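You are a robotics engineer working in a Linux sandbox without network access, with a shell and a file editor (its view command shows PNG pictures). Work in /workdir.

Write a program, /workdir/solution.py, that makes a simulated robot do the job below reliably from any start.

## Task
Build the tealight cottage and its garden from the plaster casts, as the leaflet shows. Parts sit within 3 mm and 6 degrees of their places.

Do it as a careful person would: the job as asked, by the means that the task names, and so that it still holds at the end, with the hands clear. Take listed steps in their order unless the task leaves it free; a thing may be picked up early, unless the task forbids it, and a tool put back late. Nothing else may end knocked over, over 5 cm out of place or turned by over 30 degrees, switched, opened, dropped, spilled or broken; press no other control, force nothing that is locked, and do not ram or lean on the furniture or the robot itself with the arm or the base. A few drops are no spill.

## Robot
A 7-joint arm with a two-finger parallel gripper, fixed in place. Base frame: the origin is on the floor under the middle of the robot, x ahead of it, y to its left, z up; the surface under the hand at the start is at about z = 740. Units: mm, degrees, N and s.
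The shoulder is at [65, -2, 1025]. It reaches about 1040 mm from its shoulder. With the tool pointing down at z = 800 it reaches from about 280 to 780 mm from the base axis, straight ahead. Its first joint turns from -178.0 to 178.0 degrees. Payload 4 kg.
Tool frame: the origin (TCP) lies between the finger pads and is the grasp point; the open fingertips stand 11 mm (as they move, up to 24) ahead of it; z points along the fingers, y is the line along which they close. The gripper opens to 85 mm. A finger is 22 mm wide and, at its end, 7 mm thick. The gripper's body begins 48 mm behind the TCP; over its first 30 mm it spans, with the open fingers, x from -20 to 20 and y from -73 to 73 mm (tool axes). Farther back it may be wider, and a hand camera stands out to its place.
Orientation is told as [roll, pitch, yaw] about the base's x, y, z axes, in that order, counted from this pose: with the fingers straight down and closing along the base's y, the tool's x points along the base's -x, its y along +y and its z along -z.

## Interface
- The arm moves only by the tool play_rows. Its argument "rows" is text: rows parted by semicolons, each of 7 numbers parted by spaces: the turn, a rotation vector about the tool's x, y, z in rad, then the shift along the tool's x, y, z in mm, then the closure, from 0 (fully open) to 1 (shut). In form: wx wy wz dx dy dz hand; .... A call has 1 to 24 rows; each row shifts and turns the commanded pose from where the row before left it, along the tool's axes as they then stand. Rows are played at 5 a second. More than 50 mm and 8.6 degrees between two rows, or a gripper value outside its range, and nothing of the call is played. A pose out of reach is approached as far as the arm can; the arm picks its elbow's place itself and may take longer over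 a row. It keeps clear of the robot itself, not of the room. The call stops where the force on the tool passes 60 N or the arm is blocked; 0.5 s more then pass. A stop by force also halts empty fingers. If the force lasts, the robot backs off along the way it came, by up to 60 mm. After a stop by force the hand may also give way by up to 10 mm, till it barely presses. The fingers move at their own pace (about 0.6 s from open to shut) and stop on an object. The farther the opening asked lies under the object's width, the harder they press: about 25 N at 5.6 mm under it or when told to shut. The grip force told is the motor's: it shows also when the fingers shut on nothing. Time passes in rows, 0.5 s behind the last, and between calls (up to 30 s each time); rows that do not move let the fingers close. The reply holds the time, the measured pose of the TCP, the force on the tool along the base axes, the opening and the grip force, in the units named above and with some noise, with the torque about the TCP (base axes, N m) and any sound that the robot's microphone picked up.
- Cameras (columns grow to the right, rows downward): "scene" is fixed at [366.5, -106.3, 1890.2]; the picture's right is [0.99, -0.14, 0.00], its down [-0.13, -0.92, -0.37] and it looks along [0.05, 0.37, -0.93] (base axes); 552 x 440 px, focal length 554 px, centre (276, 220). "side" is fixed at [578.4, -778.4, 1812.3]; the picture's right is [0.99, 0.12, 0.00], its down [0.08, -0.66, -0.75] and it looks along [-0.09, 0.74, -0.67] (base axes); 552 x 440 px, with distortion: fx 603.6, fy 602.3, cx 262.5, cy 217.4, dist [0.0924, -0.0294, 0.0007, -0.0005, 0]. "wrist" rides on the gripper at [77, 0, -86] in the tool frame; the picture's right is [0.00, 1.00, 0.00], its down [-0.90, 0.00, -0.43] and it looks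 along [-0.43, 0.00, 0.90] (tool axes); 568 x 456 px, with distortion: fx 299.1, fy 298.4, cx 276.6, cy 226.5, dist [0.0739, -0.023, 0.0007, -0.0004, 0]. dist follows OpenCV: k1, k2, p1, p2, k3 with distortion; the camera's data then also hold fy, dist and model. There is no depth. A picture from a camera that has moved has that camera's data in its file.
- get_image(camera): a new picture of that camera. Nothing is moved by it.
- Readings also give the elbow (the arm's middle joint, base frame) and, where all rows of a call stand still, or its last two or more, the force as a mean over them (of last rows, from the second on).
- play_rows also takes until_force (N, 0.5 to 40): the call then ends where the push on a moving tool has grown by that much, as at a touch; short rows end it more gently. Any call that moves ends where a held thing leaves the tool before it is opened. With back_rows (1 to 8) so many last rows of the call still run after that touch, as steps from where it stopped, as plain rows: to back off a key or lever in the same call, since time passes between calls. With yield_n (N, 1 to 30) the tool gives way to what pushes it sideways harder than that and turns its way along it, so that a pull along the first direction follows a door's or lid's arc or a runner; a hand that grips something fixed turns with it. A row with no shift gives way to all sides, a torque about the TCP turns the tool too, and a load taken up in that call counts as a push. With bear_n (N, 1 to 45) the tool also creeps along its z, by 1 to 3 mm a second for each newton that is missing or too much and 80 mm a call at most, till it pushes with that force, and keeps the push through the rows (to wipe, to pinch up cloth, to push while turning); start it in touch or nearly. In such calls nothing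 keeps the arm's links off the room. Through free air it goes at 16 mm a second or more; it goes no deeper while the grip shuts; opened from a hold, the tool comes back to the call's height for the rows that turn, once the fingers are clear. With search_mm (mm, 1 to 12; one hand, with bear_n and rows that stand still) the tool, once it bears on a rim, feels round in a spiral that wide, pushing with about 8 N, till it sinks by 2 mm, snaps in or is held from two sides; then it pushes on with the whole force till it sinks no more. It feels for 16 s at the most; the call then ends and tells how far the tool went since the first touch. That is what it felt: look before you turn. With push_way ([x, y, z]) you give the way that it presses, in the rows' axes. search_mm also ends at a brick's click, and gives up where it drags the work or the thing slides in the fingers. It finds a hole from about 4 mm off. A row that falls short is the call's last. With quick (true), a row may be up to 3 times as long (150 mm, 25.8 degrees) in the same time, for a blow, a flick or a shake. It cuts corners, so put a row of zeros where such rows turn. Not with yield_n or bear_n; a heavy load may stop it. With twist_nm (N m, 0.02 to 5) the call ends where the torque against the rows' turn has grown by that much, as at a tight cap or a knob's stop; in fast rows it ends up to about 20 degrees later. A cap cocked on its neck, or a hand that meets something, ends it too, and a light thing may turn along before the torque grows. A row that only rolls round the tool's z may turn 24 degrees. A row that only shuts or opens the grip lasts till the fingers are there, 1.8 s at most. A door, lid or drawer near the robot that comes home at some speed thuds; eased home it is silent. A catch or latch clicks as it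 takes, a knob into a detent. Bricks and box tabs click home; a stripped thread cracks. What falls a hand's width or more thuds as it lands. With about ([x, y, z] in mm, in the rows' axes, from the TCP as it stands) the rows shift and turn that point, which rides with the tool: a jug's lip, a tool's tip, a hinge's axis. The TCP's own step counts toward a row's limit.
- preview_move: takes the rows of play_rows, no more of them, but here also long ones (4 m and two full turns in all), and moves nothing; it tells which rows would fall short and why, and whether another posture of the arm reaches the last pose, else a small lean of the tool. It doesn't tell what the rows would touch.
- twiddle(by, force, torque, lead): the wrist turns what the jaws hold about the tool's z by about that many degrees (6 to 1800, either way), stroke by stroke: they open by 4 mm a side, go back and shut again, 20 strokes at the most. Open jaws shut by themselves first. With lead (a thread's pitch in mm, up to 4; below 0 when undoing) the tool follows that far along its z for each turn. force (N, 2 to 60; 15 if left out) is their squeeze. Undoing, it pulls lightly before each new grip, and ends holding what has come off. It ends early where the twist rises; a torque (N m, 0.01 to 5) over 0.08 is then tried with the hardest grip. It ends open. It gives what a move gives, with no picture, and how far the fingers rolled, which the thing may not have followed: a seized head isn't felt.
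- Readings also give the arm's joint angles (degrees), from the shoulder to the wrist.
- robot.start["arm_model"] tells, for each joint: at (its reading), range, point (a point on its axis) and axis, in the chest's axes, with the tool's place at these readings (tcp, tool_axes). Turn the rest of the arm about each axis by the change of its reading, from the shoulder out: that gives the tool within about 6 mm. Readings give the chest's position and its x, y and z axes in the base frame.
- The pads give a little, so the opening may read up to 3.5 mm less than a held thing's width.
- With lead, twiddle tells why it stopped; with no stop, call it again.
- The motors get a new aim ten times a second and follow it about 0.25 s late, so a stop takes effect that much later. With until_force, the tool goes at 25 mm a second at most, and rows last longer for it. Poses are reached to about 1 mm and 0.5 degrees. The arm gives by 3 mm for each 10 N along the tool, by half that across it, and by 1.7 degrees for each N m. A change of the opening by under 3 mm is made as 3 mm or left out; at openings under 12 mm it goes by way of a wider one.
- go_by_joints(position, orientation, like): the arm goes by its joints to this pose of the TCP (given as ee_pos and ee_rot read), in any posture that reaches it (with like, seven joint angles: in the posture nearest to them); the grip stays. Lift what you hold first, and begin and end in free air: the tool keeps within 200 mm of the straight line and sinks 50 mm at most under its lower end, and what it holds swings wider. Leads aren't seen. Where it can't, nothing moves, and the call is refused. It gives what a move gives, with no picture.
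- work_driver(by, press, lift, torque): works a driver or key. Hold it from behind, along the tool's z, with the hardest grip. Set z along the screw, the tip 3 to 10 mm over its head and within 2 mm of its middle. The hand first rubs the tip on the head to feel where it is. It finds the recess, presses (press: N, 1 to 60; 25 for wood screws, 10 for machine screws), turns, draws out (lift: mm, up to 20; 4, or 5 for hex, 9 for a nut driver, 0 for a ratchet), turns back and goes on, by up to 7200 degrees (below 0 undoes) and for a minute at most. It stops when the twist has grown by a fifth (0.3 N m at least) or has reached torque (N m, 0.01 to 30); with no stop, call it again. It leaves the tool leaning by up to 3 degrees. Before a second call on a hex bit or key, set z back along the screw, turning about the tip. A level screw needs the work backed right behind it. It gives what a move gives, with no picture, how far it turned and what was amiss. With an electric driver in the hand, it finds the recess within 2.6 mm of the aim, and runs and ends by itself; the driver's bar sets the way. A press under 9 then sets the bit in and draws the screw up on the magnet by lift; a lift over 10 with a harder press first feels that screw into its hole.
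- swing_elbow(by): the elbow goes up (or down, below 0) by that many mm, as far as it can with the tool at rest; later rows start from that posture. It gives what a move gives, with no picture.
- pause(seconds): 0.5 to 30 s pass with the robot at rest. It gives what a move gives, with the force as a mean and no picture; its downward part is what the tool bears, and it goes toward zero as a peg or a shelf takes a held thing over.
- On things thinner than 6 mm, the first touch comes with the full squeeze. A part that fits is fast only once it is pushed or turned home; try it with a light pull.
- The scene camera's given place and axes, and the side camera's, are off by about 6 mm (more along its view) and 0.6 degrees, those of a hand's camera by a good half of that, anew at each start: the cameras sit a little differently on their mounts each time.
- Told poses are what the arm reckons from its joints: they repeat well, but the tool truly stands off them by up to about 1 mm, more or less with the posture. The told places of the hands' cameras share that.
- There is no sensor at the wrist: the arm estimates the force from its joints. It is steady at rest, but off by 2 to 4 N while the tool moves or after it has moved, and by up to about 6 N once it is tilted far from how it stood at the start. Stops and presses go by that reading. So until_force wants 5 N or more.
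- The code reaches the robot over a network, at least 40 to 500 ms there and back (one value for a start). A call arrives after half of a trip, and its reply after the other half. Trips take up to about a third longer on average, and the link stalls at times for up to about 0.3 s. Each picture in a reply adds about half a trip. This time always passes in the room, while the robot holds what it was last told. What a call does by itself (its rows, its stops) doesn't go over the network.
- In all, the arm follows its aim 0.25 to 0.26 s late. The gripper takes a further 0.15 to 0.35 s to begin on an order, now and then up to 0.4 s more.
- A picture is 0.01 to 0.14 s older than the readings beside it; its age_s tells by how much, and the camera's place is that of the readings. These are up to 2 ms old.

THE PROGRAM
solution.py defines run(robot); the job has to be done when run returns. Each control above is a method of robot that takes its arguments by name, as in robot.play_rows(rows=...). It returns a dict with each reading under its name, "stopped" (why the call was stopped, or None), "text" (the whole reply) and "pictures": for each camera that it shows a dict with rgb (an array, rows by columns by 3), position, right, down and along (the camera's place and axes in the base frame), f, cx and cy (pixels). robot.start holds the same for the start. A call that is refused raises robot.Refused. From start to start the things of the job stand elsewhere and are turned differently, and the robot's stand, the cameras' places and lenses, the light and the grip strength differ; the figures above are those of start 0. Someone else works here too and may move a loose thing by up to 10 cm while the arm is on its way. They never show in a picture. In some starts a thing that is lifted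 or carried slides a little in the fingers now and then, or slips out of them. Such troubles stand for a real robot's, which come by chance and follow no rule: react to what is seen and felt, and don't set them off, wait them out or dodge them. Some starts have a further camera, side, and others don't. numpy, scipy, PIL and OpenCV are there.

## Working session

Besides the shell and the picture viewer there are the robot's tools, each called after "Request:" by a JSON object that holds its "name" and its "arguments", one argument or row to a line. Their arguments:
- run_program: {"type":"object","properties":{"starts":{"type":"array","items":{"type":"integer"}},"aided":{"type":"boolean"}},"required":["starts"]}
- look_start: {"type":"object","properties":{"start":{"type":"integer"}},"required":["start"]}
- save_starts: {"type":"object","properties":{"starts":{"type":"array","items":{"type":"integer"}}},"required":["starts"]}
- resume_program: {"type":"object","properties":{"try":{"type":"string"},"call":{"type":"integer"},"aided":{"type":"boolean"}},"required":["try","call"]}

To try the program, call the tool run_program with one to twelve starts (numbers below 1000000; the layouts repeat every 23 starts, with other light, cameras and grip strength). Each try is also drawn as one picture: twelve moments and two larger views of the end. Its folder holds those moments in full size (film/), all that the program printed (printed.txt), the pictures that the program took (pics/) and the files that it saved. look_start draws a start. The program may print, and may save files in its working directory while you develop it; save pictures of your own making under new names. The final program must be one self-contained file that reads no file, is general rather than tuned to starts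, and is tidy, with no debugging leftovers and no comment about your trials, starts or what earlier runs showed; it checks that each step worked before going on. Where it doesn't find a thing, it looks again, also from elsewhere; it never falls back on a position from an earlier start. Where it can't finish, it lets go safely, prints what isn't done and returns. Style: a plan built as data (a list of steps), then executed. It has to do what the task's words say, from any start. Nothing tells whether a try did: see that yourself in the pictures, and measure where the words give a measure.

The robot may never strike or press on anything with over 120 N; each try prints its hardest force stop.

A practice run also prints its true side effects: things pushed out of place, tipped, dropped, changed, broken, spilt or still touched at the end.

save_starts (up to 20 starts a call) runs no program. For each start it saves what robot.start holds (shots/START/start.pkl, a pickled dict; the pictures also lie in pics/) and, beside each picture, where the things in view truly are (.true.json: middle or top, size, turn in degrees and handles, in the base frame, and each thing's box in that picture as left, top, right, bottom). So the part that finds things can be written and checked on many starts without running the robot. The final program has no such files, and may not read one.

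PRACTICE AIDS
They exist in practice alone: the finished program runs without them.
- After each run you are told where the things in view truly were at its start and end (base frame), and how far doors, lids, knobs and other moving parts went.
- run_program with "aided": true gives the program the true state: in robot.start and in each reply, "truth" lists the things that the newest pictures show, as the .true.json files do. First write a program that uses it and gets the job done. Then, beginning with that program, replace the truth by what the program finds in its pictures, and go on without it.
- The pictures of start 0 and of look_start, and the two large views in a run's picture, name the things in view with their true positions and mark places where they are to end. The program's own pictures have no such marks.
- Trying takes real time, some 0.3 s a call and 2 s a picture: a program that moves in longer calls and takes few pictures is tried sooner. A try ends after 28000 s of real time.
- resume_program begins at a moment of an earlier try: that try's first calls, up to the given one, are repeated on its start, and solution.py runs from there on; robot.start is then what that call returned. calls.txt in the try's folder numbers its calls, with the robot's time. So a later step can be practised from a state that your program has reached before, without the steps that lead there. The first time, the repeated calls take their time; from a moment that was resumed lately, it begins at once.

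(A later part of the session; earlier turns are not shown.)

View /workdir/view/last062.png

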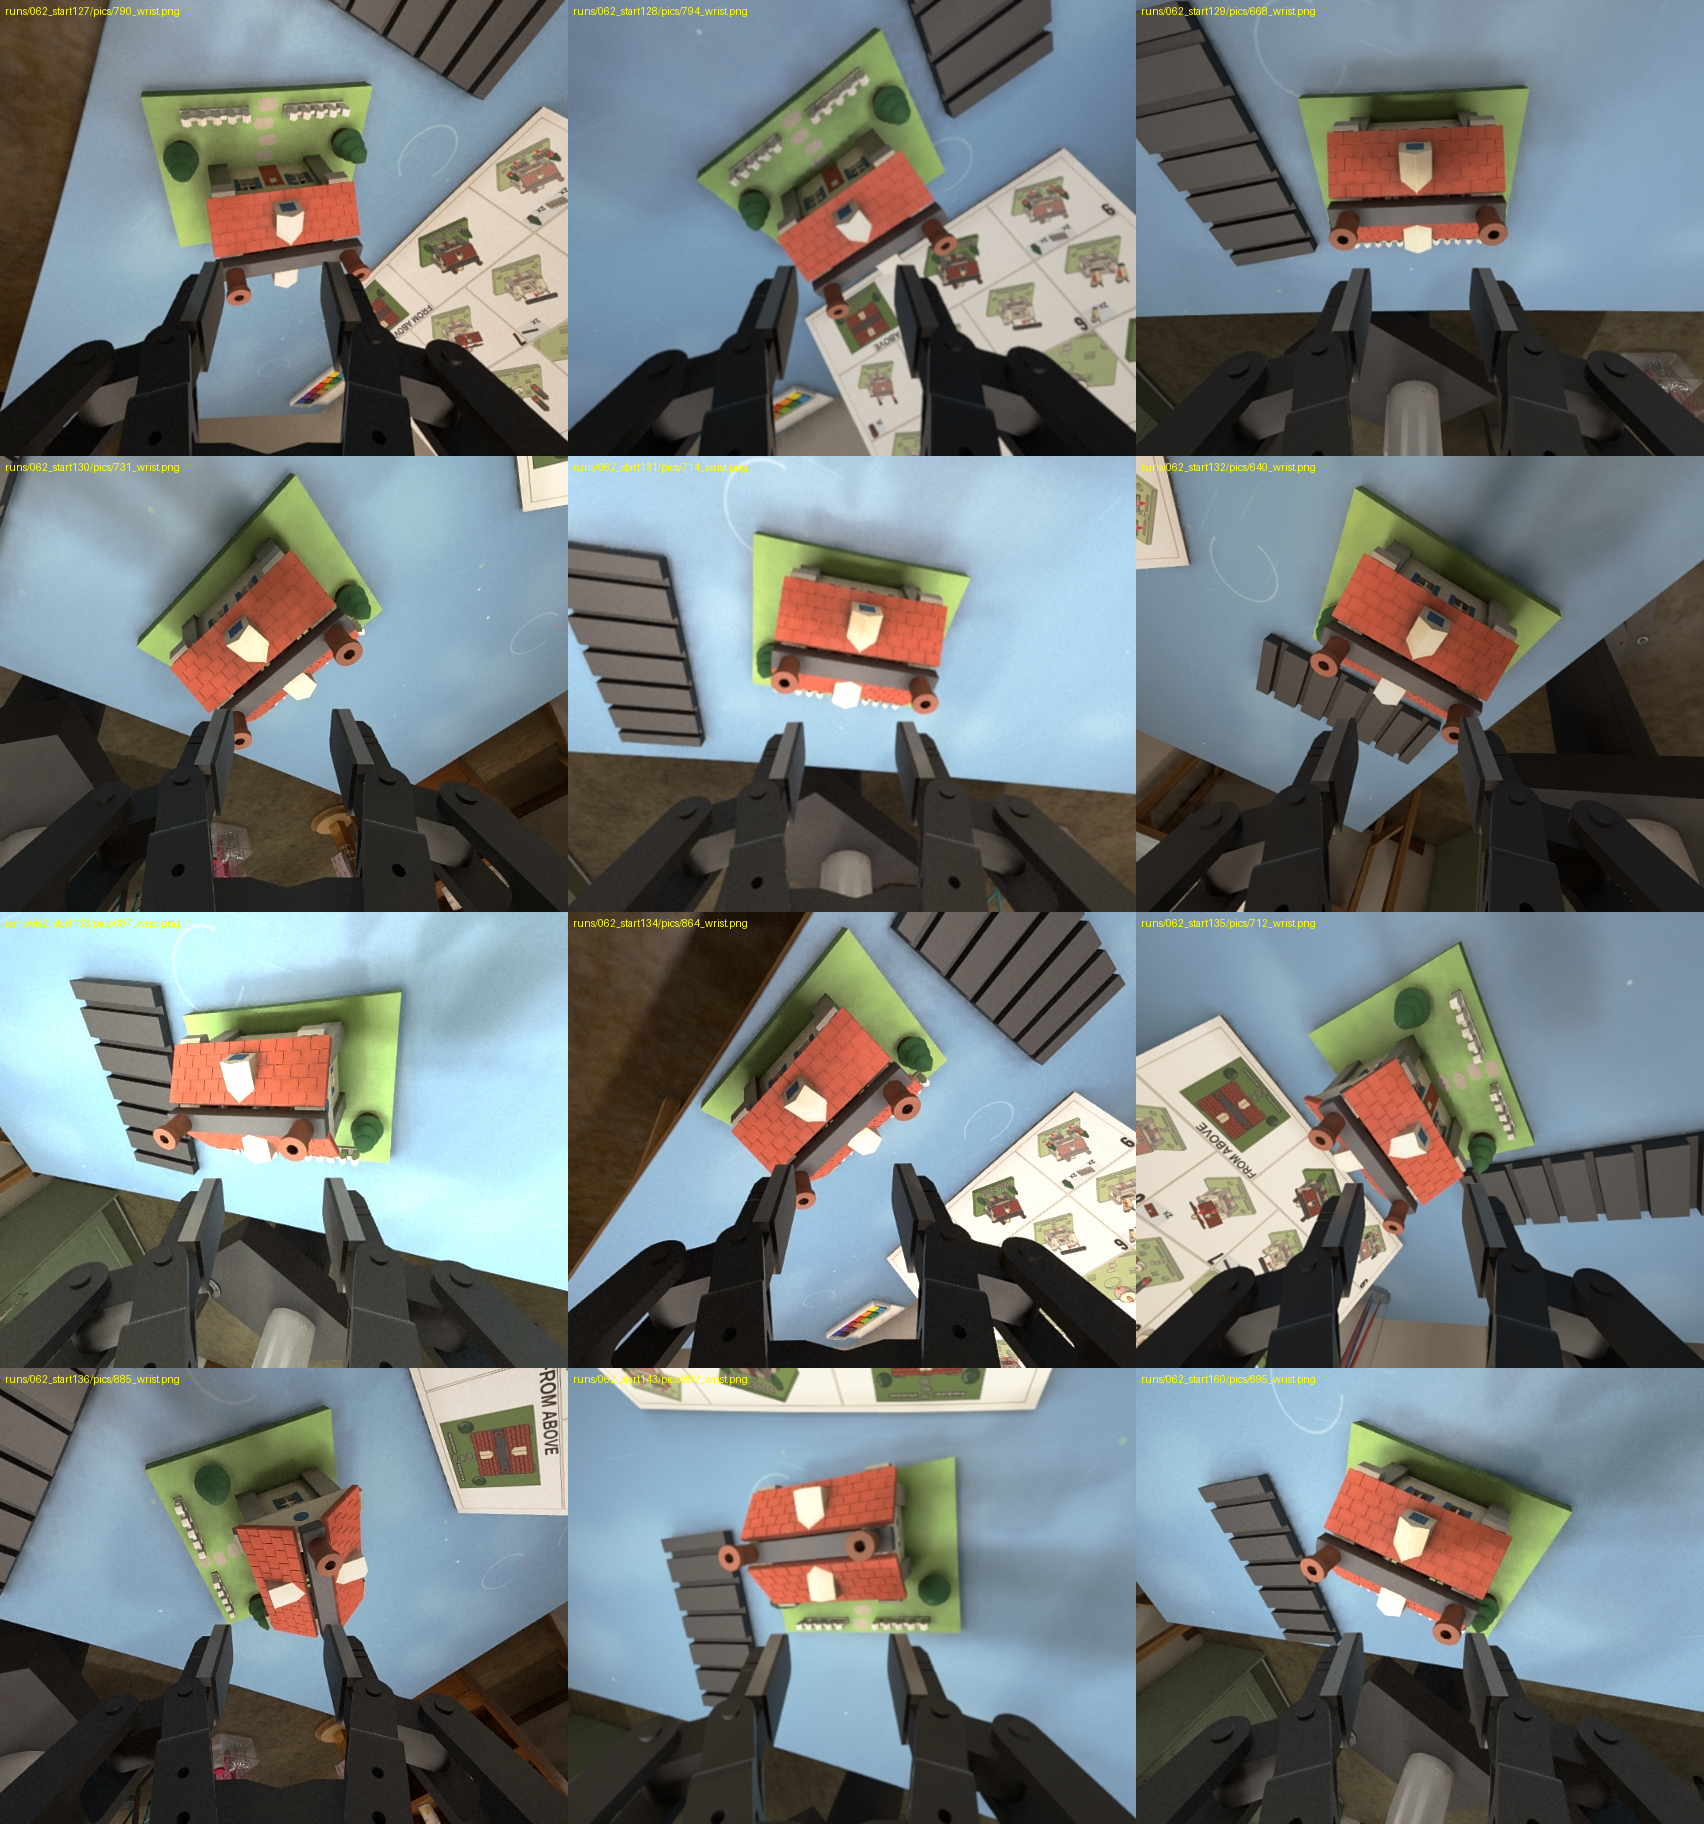

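View /workdir/view/end062_1.png

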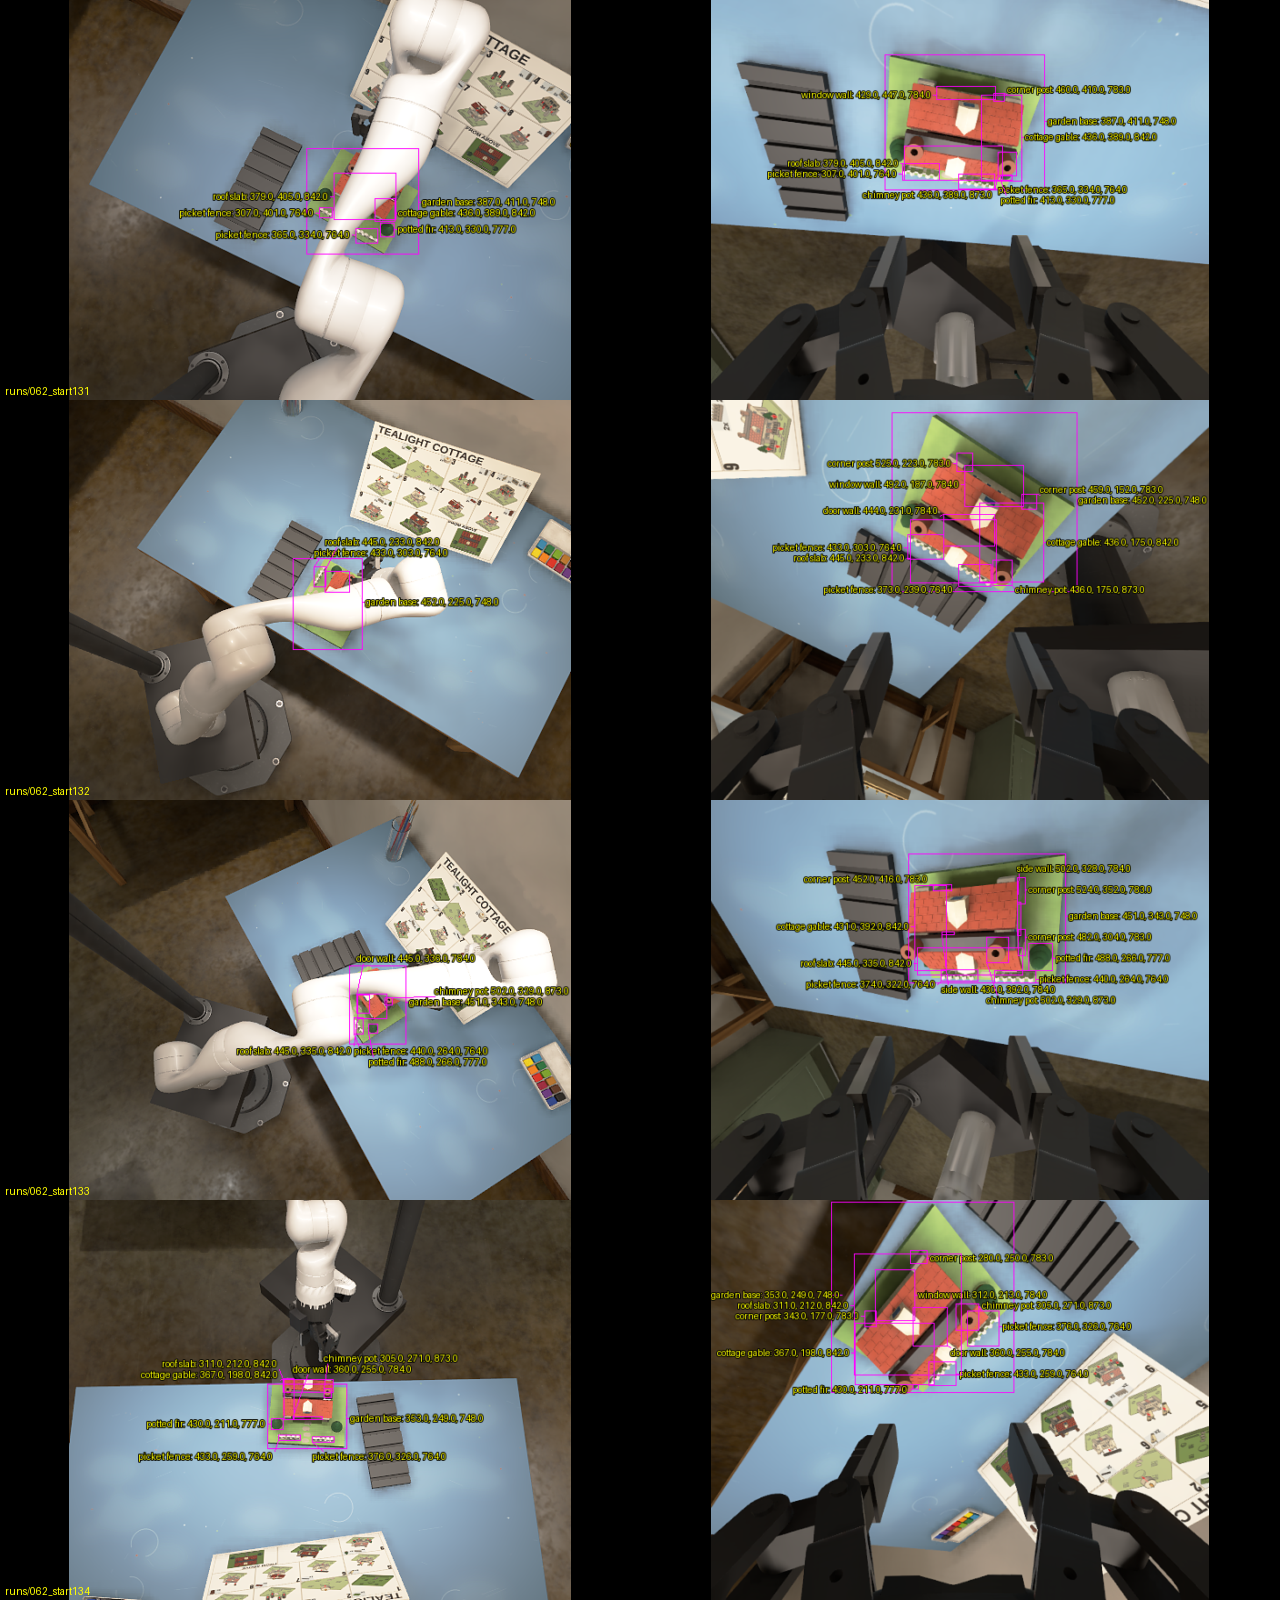

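View /workdir/view/end062_2.png

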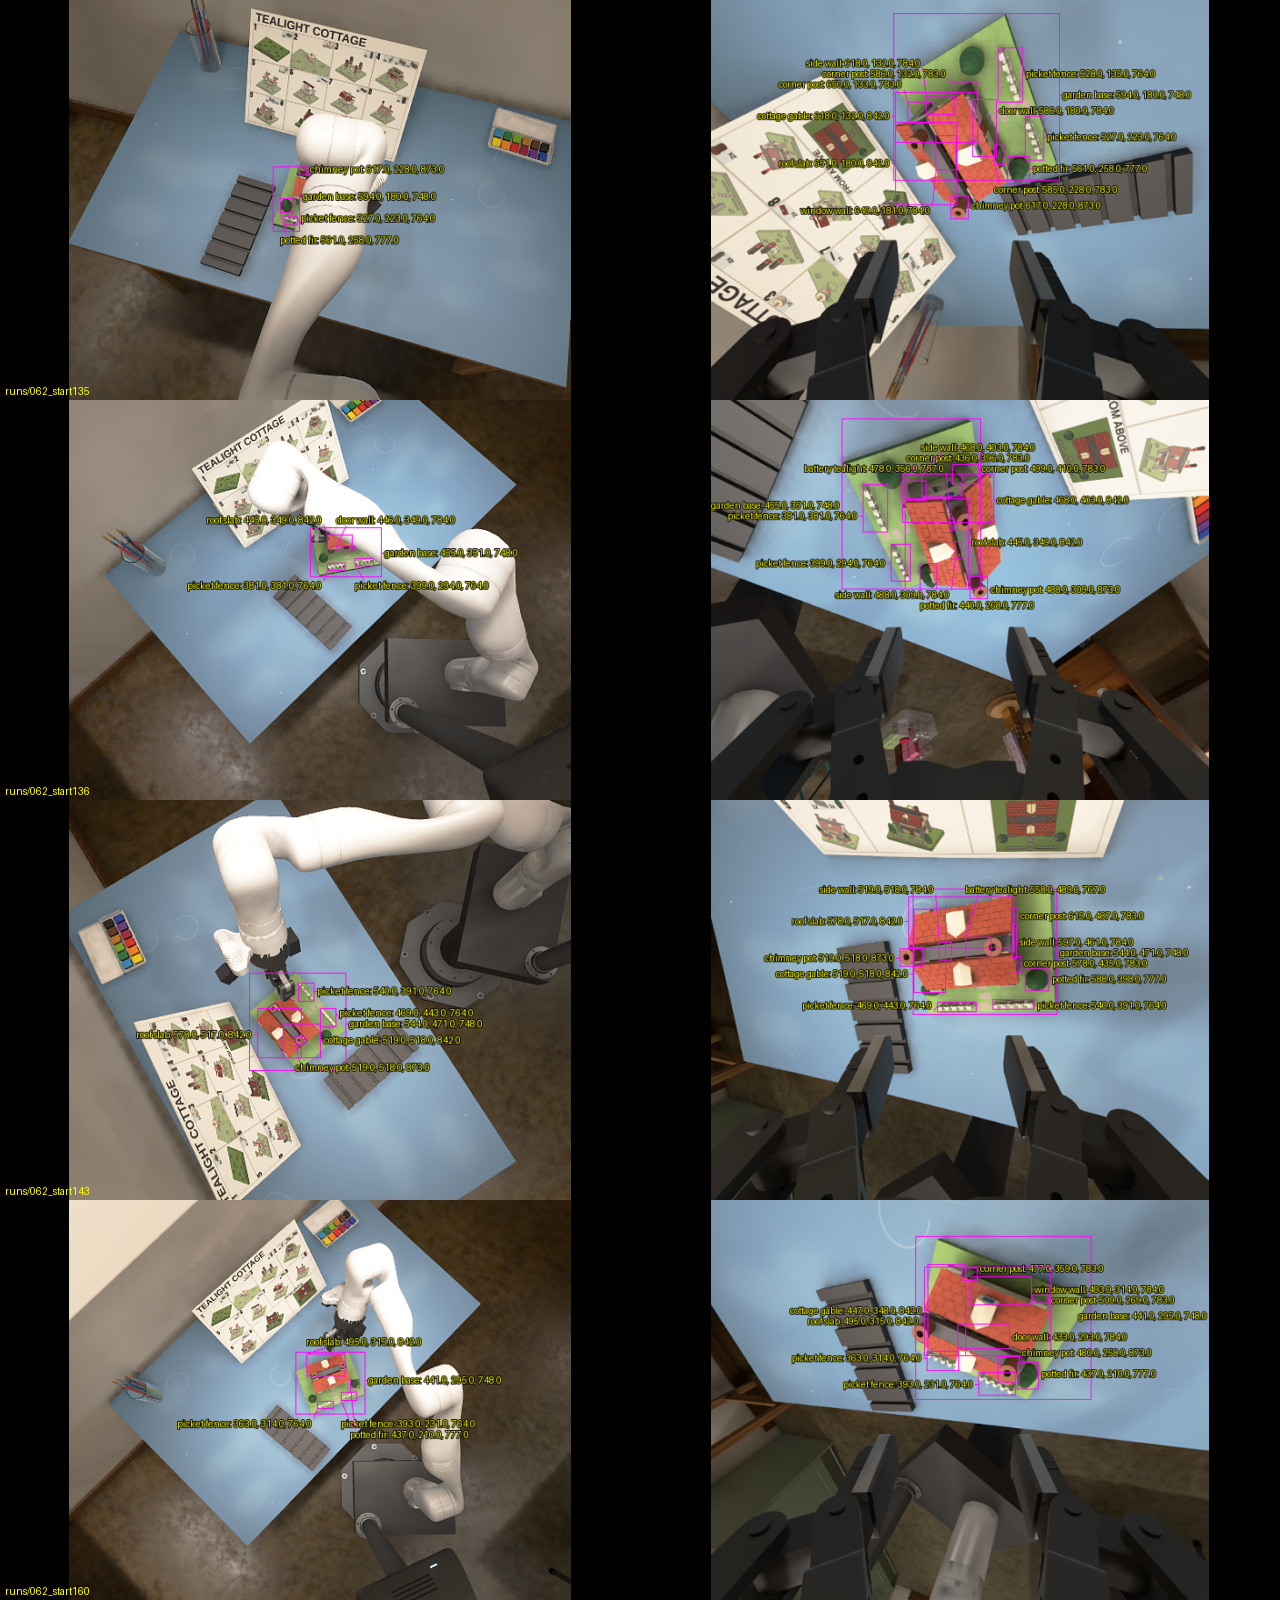

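```bash
cd /workdir && grep -n "PLAN" solution.py | head; awk '/^PLAN/,/^\]/' solution.py | head -50; python3 dev/lint.py | tail -3; grep -nE "open\(|pickle|truth|np\.load|imread" solution.py | head
```

```text
3:PLAN lists the parts in the leaflet's order, with their places on the base. The hand camera first
540:PLAN = [
562:STEPS = {step.name: step for step in PLAN}
1727:        return [step for step in PLAN if step not in self.built]
2340:        for step in PLAN:
PLAN lists the parts in the leaflet's order, with their places on the base. The hand camera first
surveys the table and finds each thing by its outline and colour. For each step the part is then
measured closely, grasped, lined up with its place by sight, let down till it touches, and checked.
After a mishap the table is surveyed anew, and the step is tried again.

Poses are 4 x 4 matrices; lengths are in mm, angles in degrees and forces in N.
"""

import contextlib
import itertools
from collections import Counter, namedtuple
from functools import cached_property, lru_cache, partial

import cv2
import numpy as np
from scipy.spatial import ConvexHull, cKDTree
from scipy.spatial.transform import Rotation


# ---------------------------------------------------------------- geometry

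UP = np.array([0.0, 0.0, 1.0])
STILL = np.zeros(3)
TOOL_DOWN = np.diag([-1.0, 1.0, -1.0])


def unit(v):
    v = np.asarray(v, float)
    return v / np.maximum(np.linalg.norm(v, axis=-1, keepdims=True), 1e-12)


def wrap(angle, period=360.0):
    return (angle + period / 2) % period - period / 2


def pose(position=(0, 0, 0), rotation=None):
    T = np.eye(4)
    T[:3, 3] = position
    if rotation is not None:
        T[:3, :3] = rotation
    return T


def spin(vector):
    """The rotation matrix of a rotation vector in degrees."""
    return cv2.Rodrigues(np.radians(np.asarray(vector, float)))[0]


def shift(x=0.0, y=0.0, z=0.0):
    return pose((x, y, z))
unused local __init__ layer
attrs never read set()
lines 2348 longest 130 over 130: 0
```

```bash
cd /workdir && sed -n 536,562p solution.py
```

```text
ROOF = shift(0, -46, 79.5) @ turn(x=38) @ shift(0, 23.9, -4)
BETWEEN_EAVE_AND_RIDGE = spin((-19, 0, 0)) @ UP
PLAN = [
    Step("tealight", TEALIGHT, flat(0, 23, 10.2, 0), 5.8),
    Step("front left post", POST, flat(-48, -9, 7.2, 0), 8.8),
    Step("front right post", POST, flat(48, -9, 7.2, 90), 8.8),
    Step("back right post", POST, flat(48, 55, 7.2, 180), 8.8),
    Step("back left post", POST, flat(-48, 55, 7.2, 270), 8.8),
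    Step("window wall", WINDOW_WALL, flat(0, 55, 16, 0), 56, ("back left post", "back right post")),
    Step("left wall", SIDE_WALL, flat(-48, 23, 16, 90), 56, ("front left post", "back left post")),
    Step("right wall", SIDE_WALL, flat(48, 23, 16, 90), 56, ("front right post", "back right post")),
    Step("door wall", DOOR_WALL, flat(0, -9, 16, 0), 56, ("front left post", "front right post")),
    Step("left gable", GABLE, flat(-48, 23, 72, 0), 7.2, ("front left post", "back left post")),
    Step("right gable", GABLE, flat(48, 23, 72, 0), 7.2, ("front right post", "back right post")),
    Step("ridge", RIDGE, flat(0, 23, 108.7, 0), 22.3, ("left gable", "right gable")),
    Step("back slab", SLAB, flat(0, 23, 0, 180) @ ROOF, 8, ("left gable", "right gable"), BETWEEN_EAVE_AND_RIDGE),
    Step("front slab", SLAB, flat(0, 23, 0, 0) @ ROOF, 8, ("left gable", "right gable"), BETWEEN_EAVE_AND_RIDGE),
    Step("left chimney pot", POT, flat(-48, 23, 120.2, 0), 11, ("left gable",)),
    Step("right chimney pot", POT, flat(48, 23, 120.2, 0), 11, ("right gable",)),
    Step("left fence", FENCE, flat(-44, -67, 8.2, 0), 7.8),
    Step("right fence", FENCE, flat(44, -67, 8.2, 0), 7.8),
    Step("left fir", FIR, flat(-78, -33, 8.2, 0), 7.8),
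    Step("right fir", FIR, flat(78, -33, 8.2, 0), 7.8),
]
STEPS = {step.name: step for step in PLAN}
```

```bash
cd /workdir && cat > dev/dev062.py <<'EOF'
# true end positions as labelled in the end views of batch 062, against the plan's places
import numpy as np
P={'post':[(-48,-9),(48,-9),(48,55),(-48,55)],'door':[(0,-9)],'window':[(0,55)],'side':[(-48,23),(48,23)],
   'gable':[(-48,23),(48,23)],'pot':[(-48,23),(48,23)],'fence':[(-44,-67),(44,-67)],'fir':[(-78,-33),(78,-33)],'light':[(0,23)]}
D={
127:((416,208),[('fence',340,181),('fence',363,267),('fir',404,292),('door',408,210),('post',419,256),('post',396,163),('post',458,147),('gable',427,155),('window',469,194),('pot',427,155),('side',427,155)]),
128:((433,443),[('fence',354,435),('fence',409,366),('door',426,437),('post',396,474),('post',457,400),('gable',421,494),('pot',421,494),('window',476,477),('fir',457,362)]),
129:((391,327),[('window',429,367),('post',464,334),('post',394,400),('pot',442,311),('door',385,320),('gable',372,377),('fir',426,249),('fence',378,248),('fence',313,308)]),
130:((404,330),[('post',405,403),('post',333,340),('pot',426,378),('window',369,371),('door',410,323),('fence',482,307),('fence',415,250),('gable',353,316)]),
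131:((387,411),[('window',429,447),('post',460,410),('gable',436,389),('pot',436,389),('fence',307,401),('fence',365,334),('fir',413,330)]),
132:((452,225),[('post',525,223),('post',459,152),('window',492,187),('door',444,231),('gable',436,175),('pot',436,175),('fence',433,303),('fence',373,239)]),
133:((451,343),[('side',502,328),('post',524,352),('post',452,416),('post',482,304),('gable',431,392),('fir',488,266),('fence',440,264),('fence',374,322),('side',430,392),('pot',502,329),('door',445,336)]),
134:((353,249),[('post',280,250),('post',343,177),('window',312,213),('pot',305,271),('fence',376,326),('fence',433,259),('door',360,255),('gable',367,198),('fir',430,211)]),
135:((594,180),[('side',618,132),('post',586,132),('post',650,133),('post',585,228),('gable',618,132),('window',649,181),('door',586,180),('fence',528,135),('fence',527,223),('fir',561,258),('pot',617,228)]),
136:((455,351),[('side',468,403),('side',488,309),('post',436,396),('post',499,410),('light',478,356),('gable',468,403),('pot',488,309),('fir',440,268),('fence',381,381),('fence',399,294),('door',446,349)]),
143:((544,471),[('side',519,518),('side',597,461),('light',558,489),('post',615,487),('post',578,435),('pot',519,518),('gable',519,518),('fir',588,398),('fence',469,443),('fence',540,391)]),
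160:((441,295),[('post',477,359),('post',509,269),('window',493,314),('gable',447,348),('door',433,293),('pot',480,258),('fir',437,210),('fence',363,314),('fence',393,231)]),
}
for s,(b,L) in D.items():
    best=None
    for a in np.radians(np.arange(0,360,0.05)):
        c,n=np.cos(a),np.sin(a)
        e=[min(np.hypot(b[0]+c*u-n*v-x,b[1]+n*u+c*v-y) for u,v in P[k]) for k,x,y in L]
        q=sum(t*t for t in e)
        if best is None or q<best[0]: best=(q,np.degrees(a),e)
    i=int(np.argmax(best[2]))
    print(s,'turn %.1f  n=%d  worst %.1f mm (%s)'%(best[1],len(L),best[2][i],L[i][0]))
EOF
python3 dev/dev062.py
```

```text
127 turn 255.8  n=11  worst 1.1 mm (fence)
128 turn 309.2  n=9  worst 0.9 mm (gable)
129 turn 316.9  n=9  worst 0.9 mm (fir)
130 turn 40.6  n=8  worst 1.3 mm (post)
131 turn 310.5  n=7  worst 0.6 mm (gable)
132 turn 226.8  n=8  worst 1.4 mm (door)
133 turn 318.5  n=11  worst 1.1 mm (post)
134 turn 130.6  n=9  worst 1.2 mm (fir)
135 turn 270.7  n=11  worst 1.0 mm (door)
136 turn 282.1  n=11  worst 1.3 mm (fence)
143 turn 323.8  n=10  worst 0.7 mm (side)
160 turn 289.9  n=9  worst 1.2 mm (door)
```

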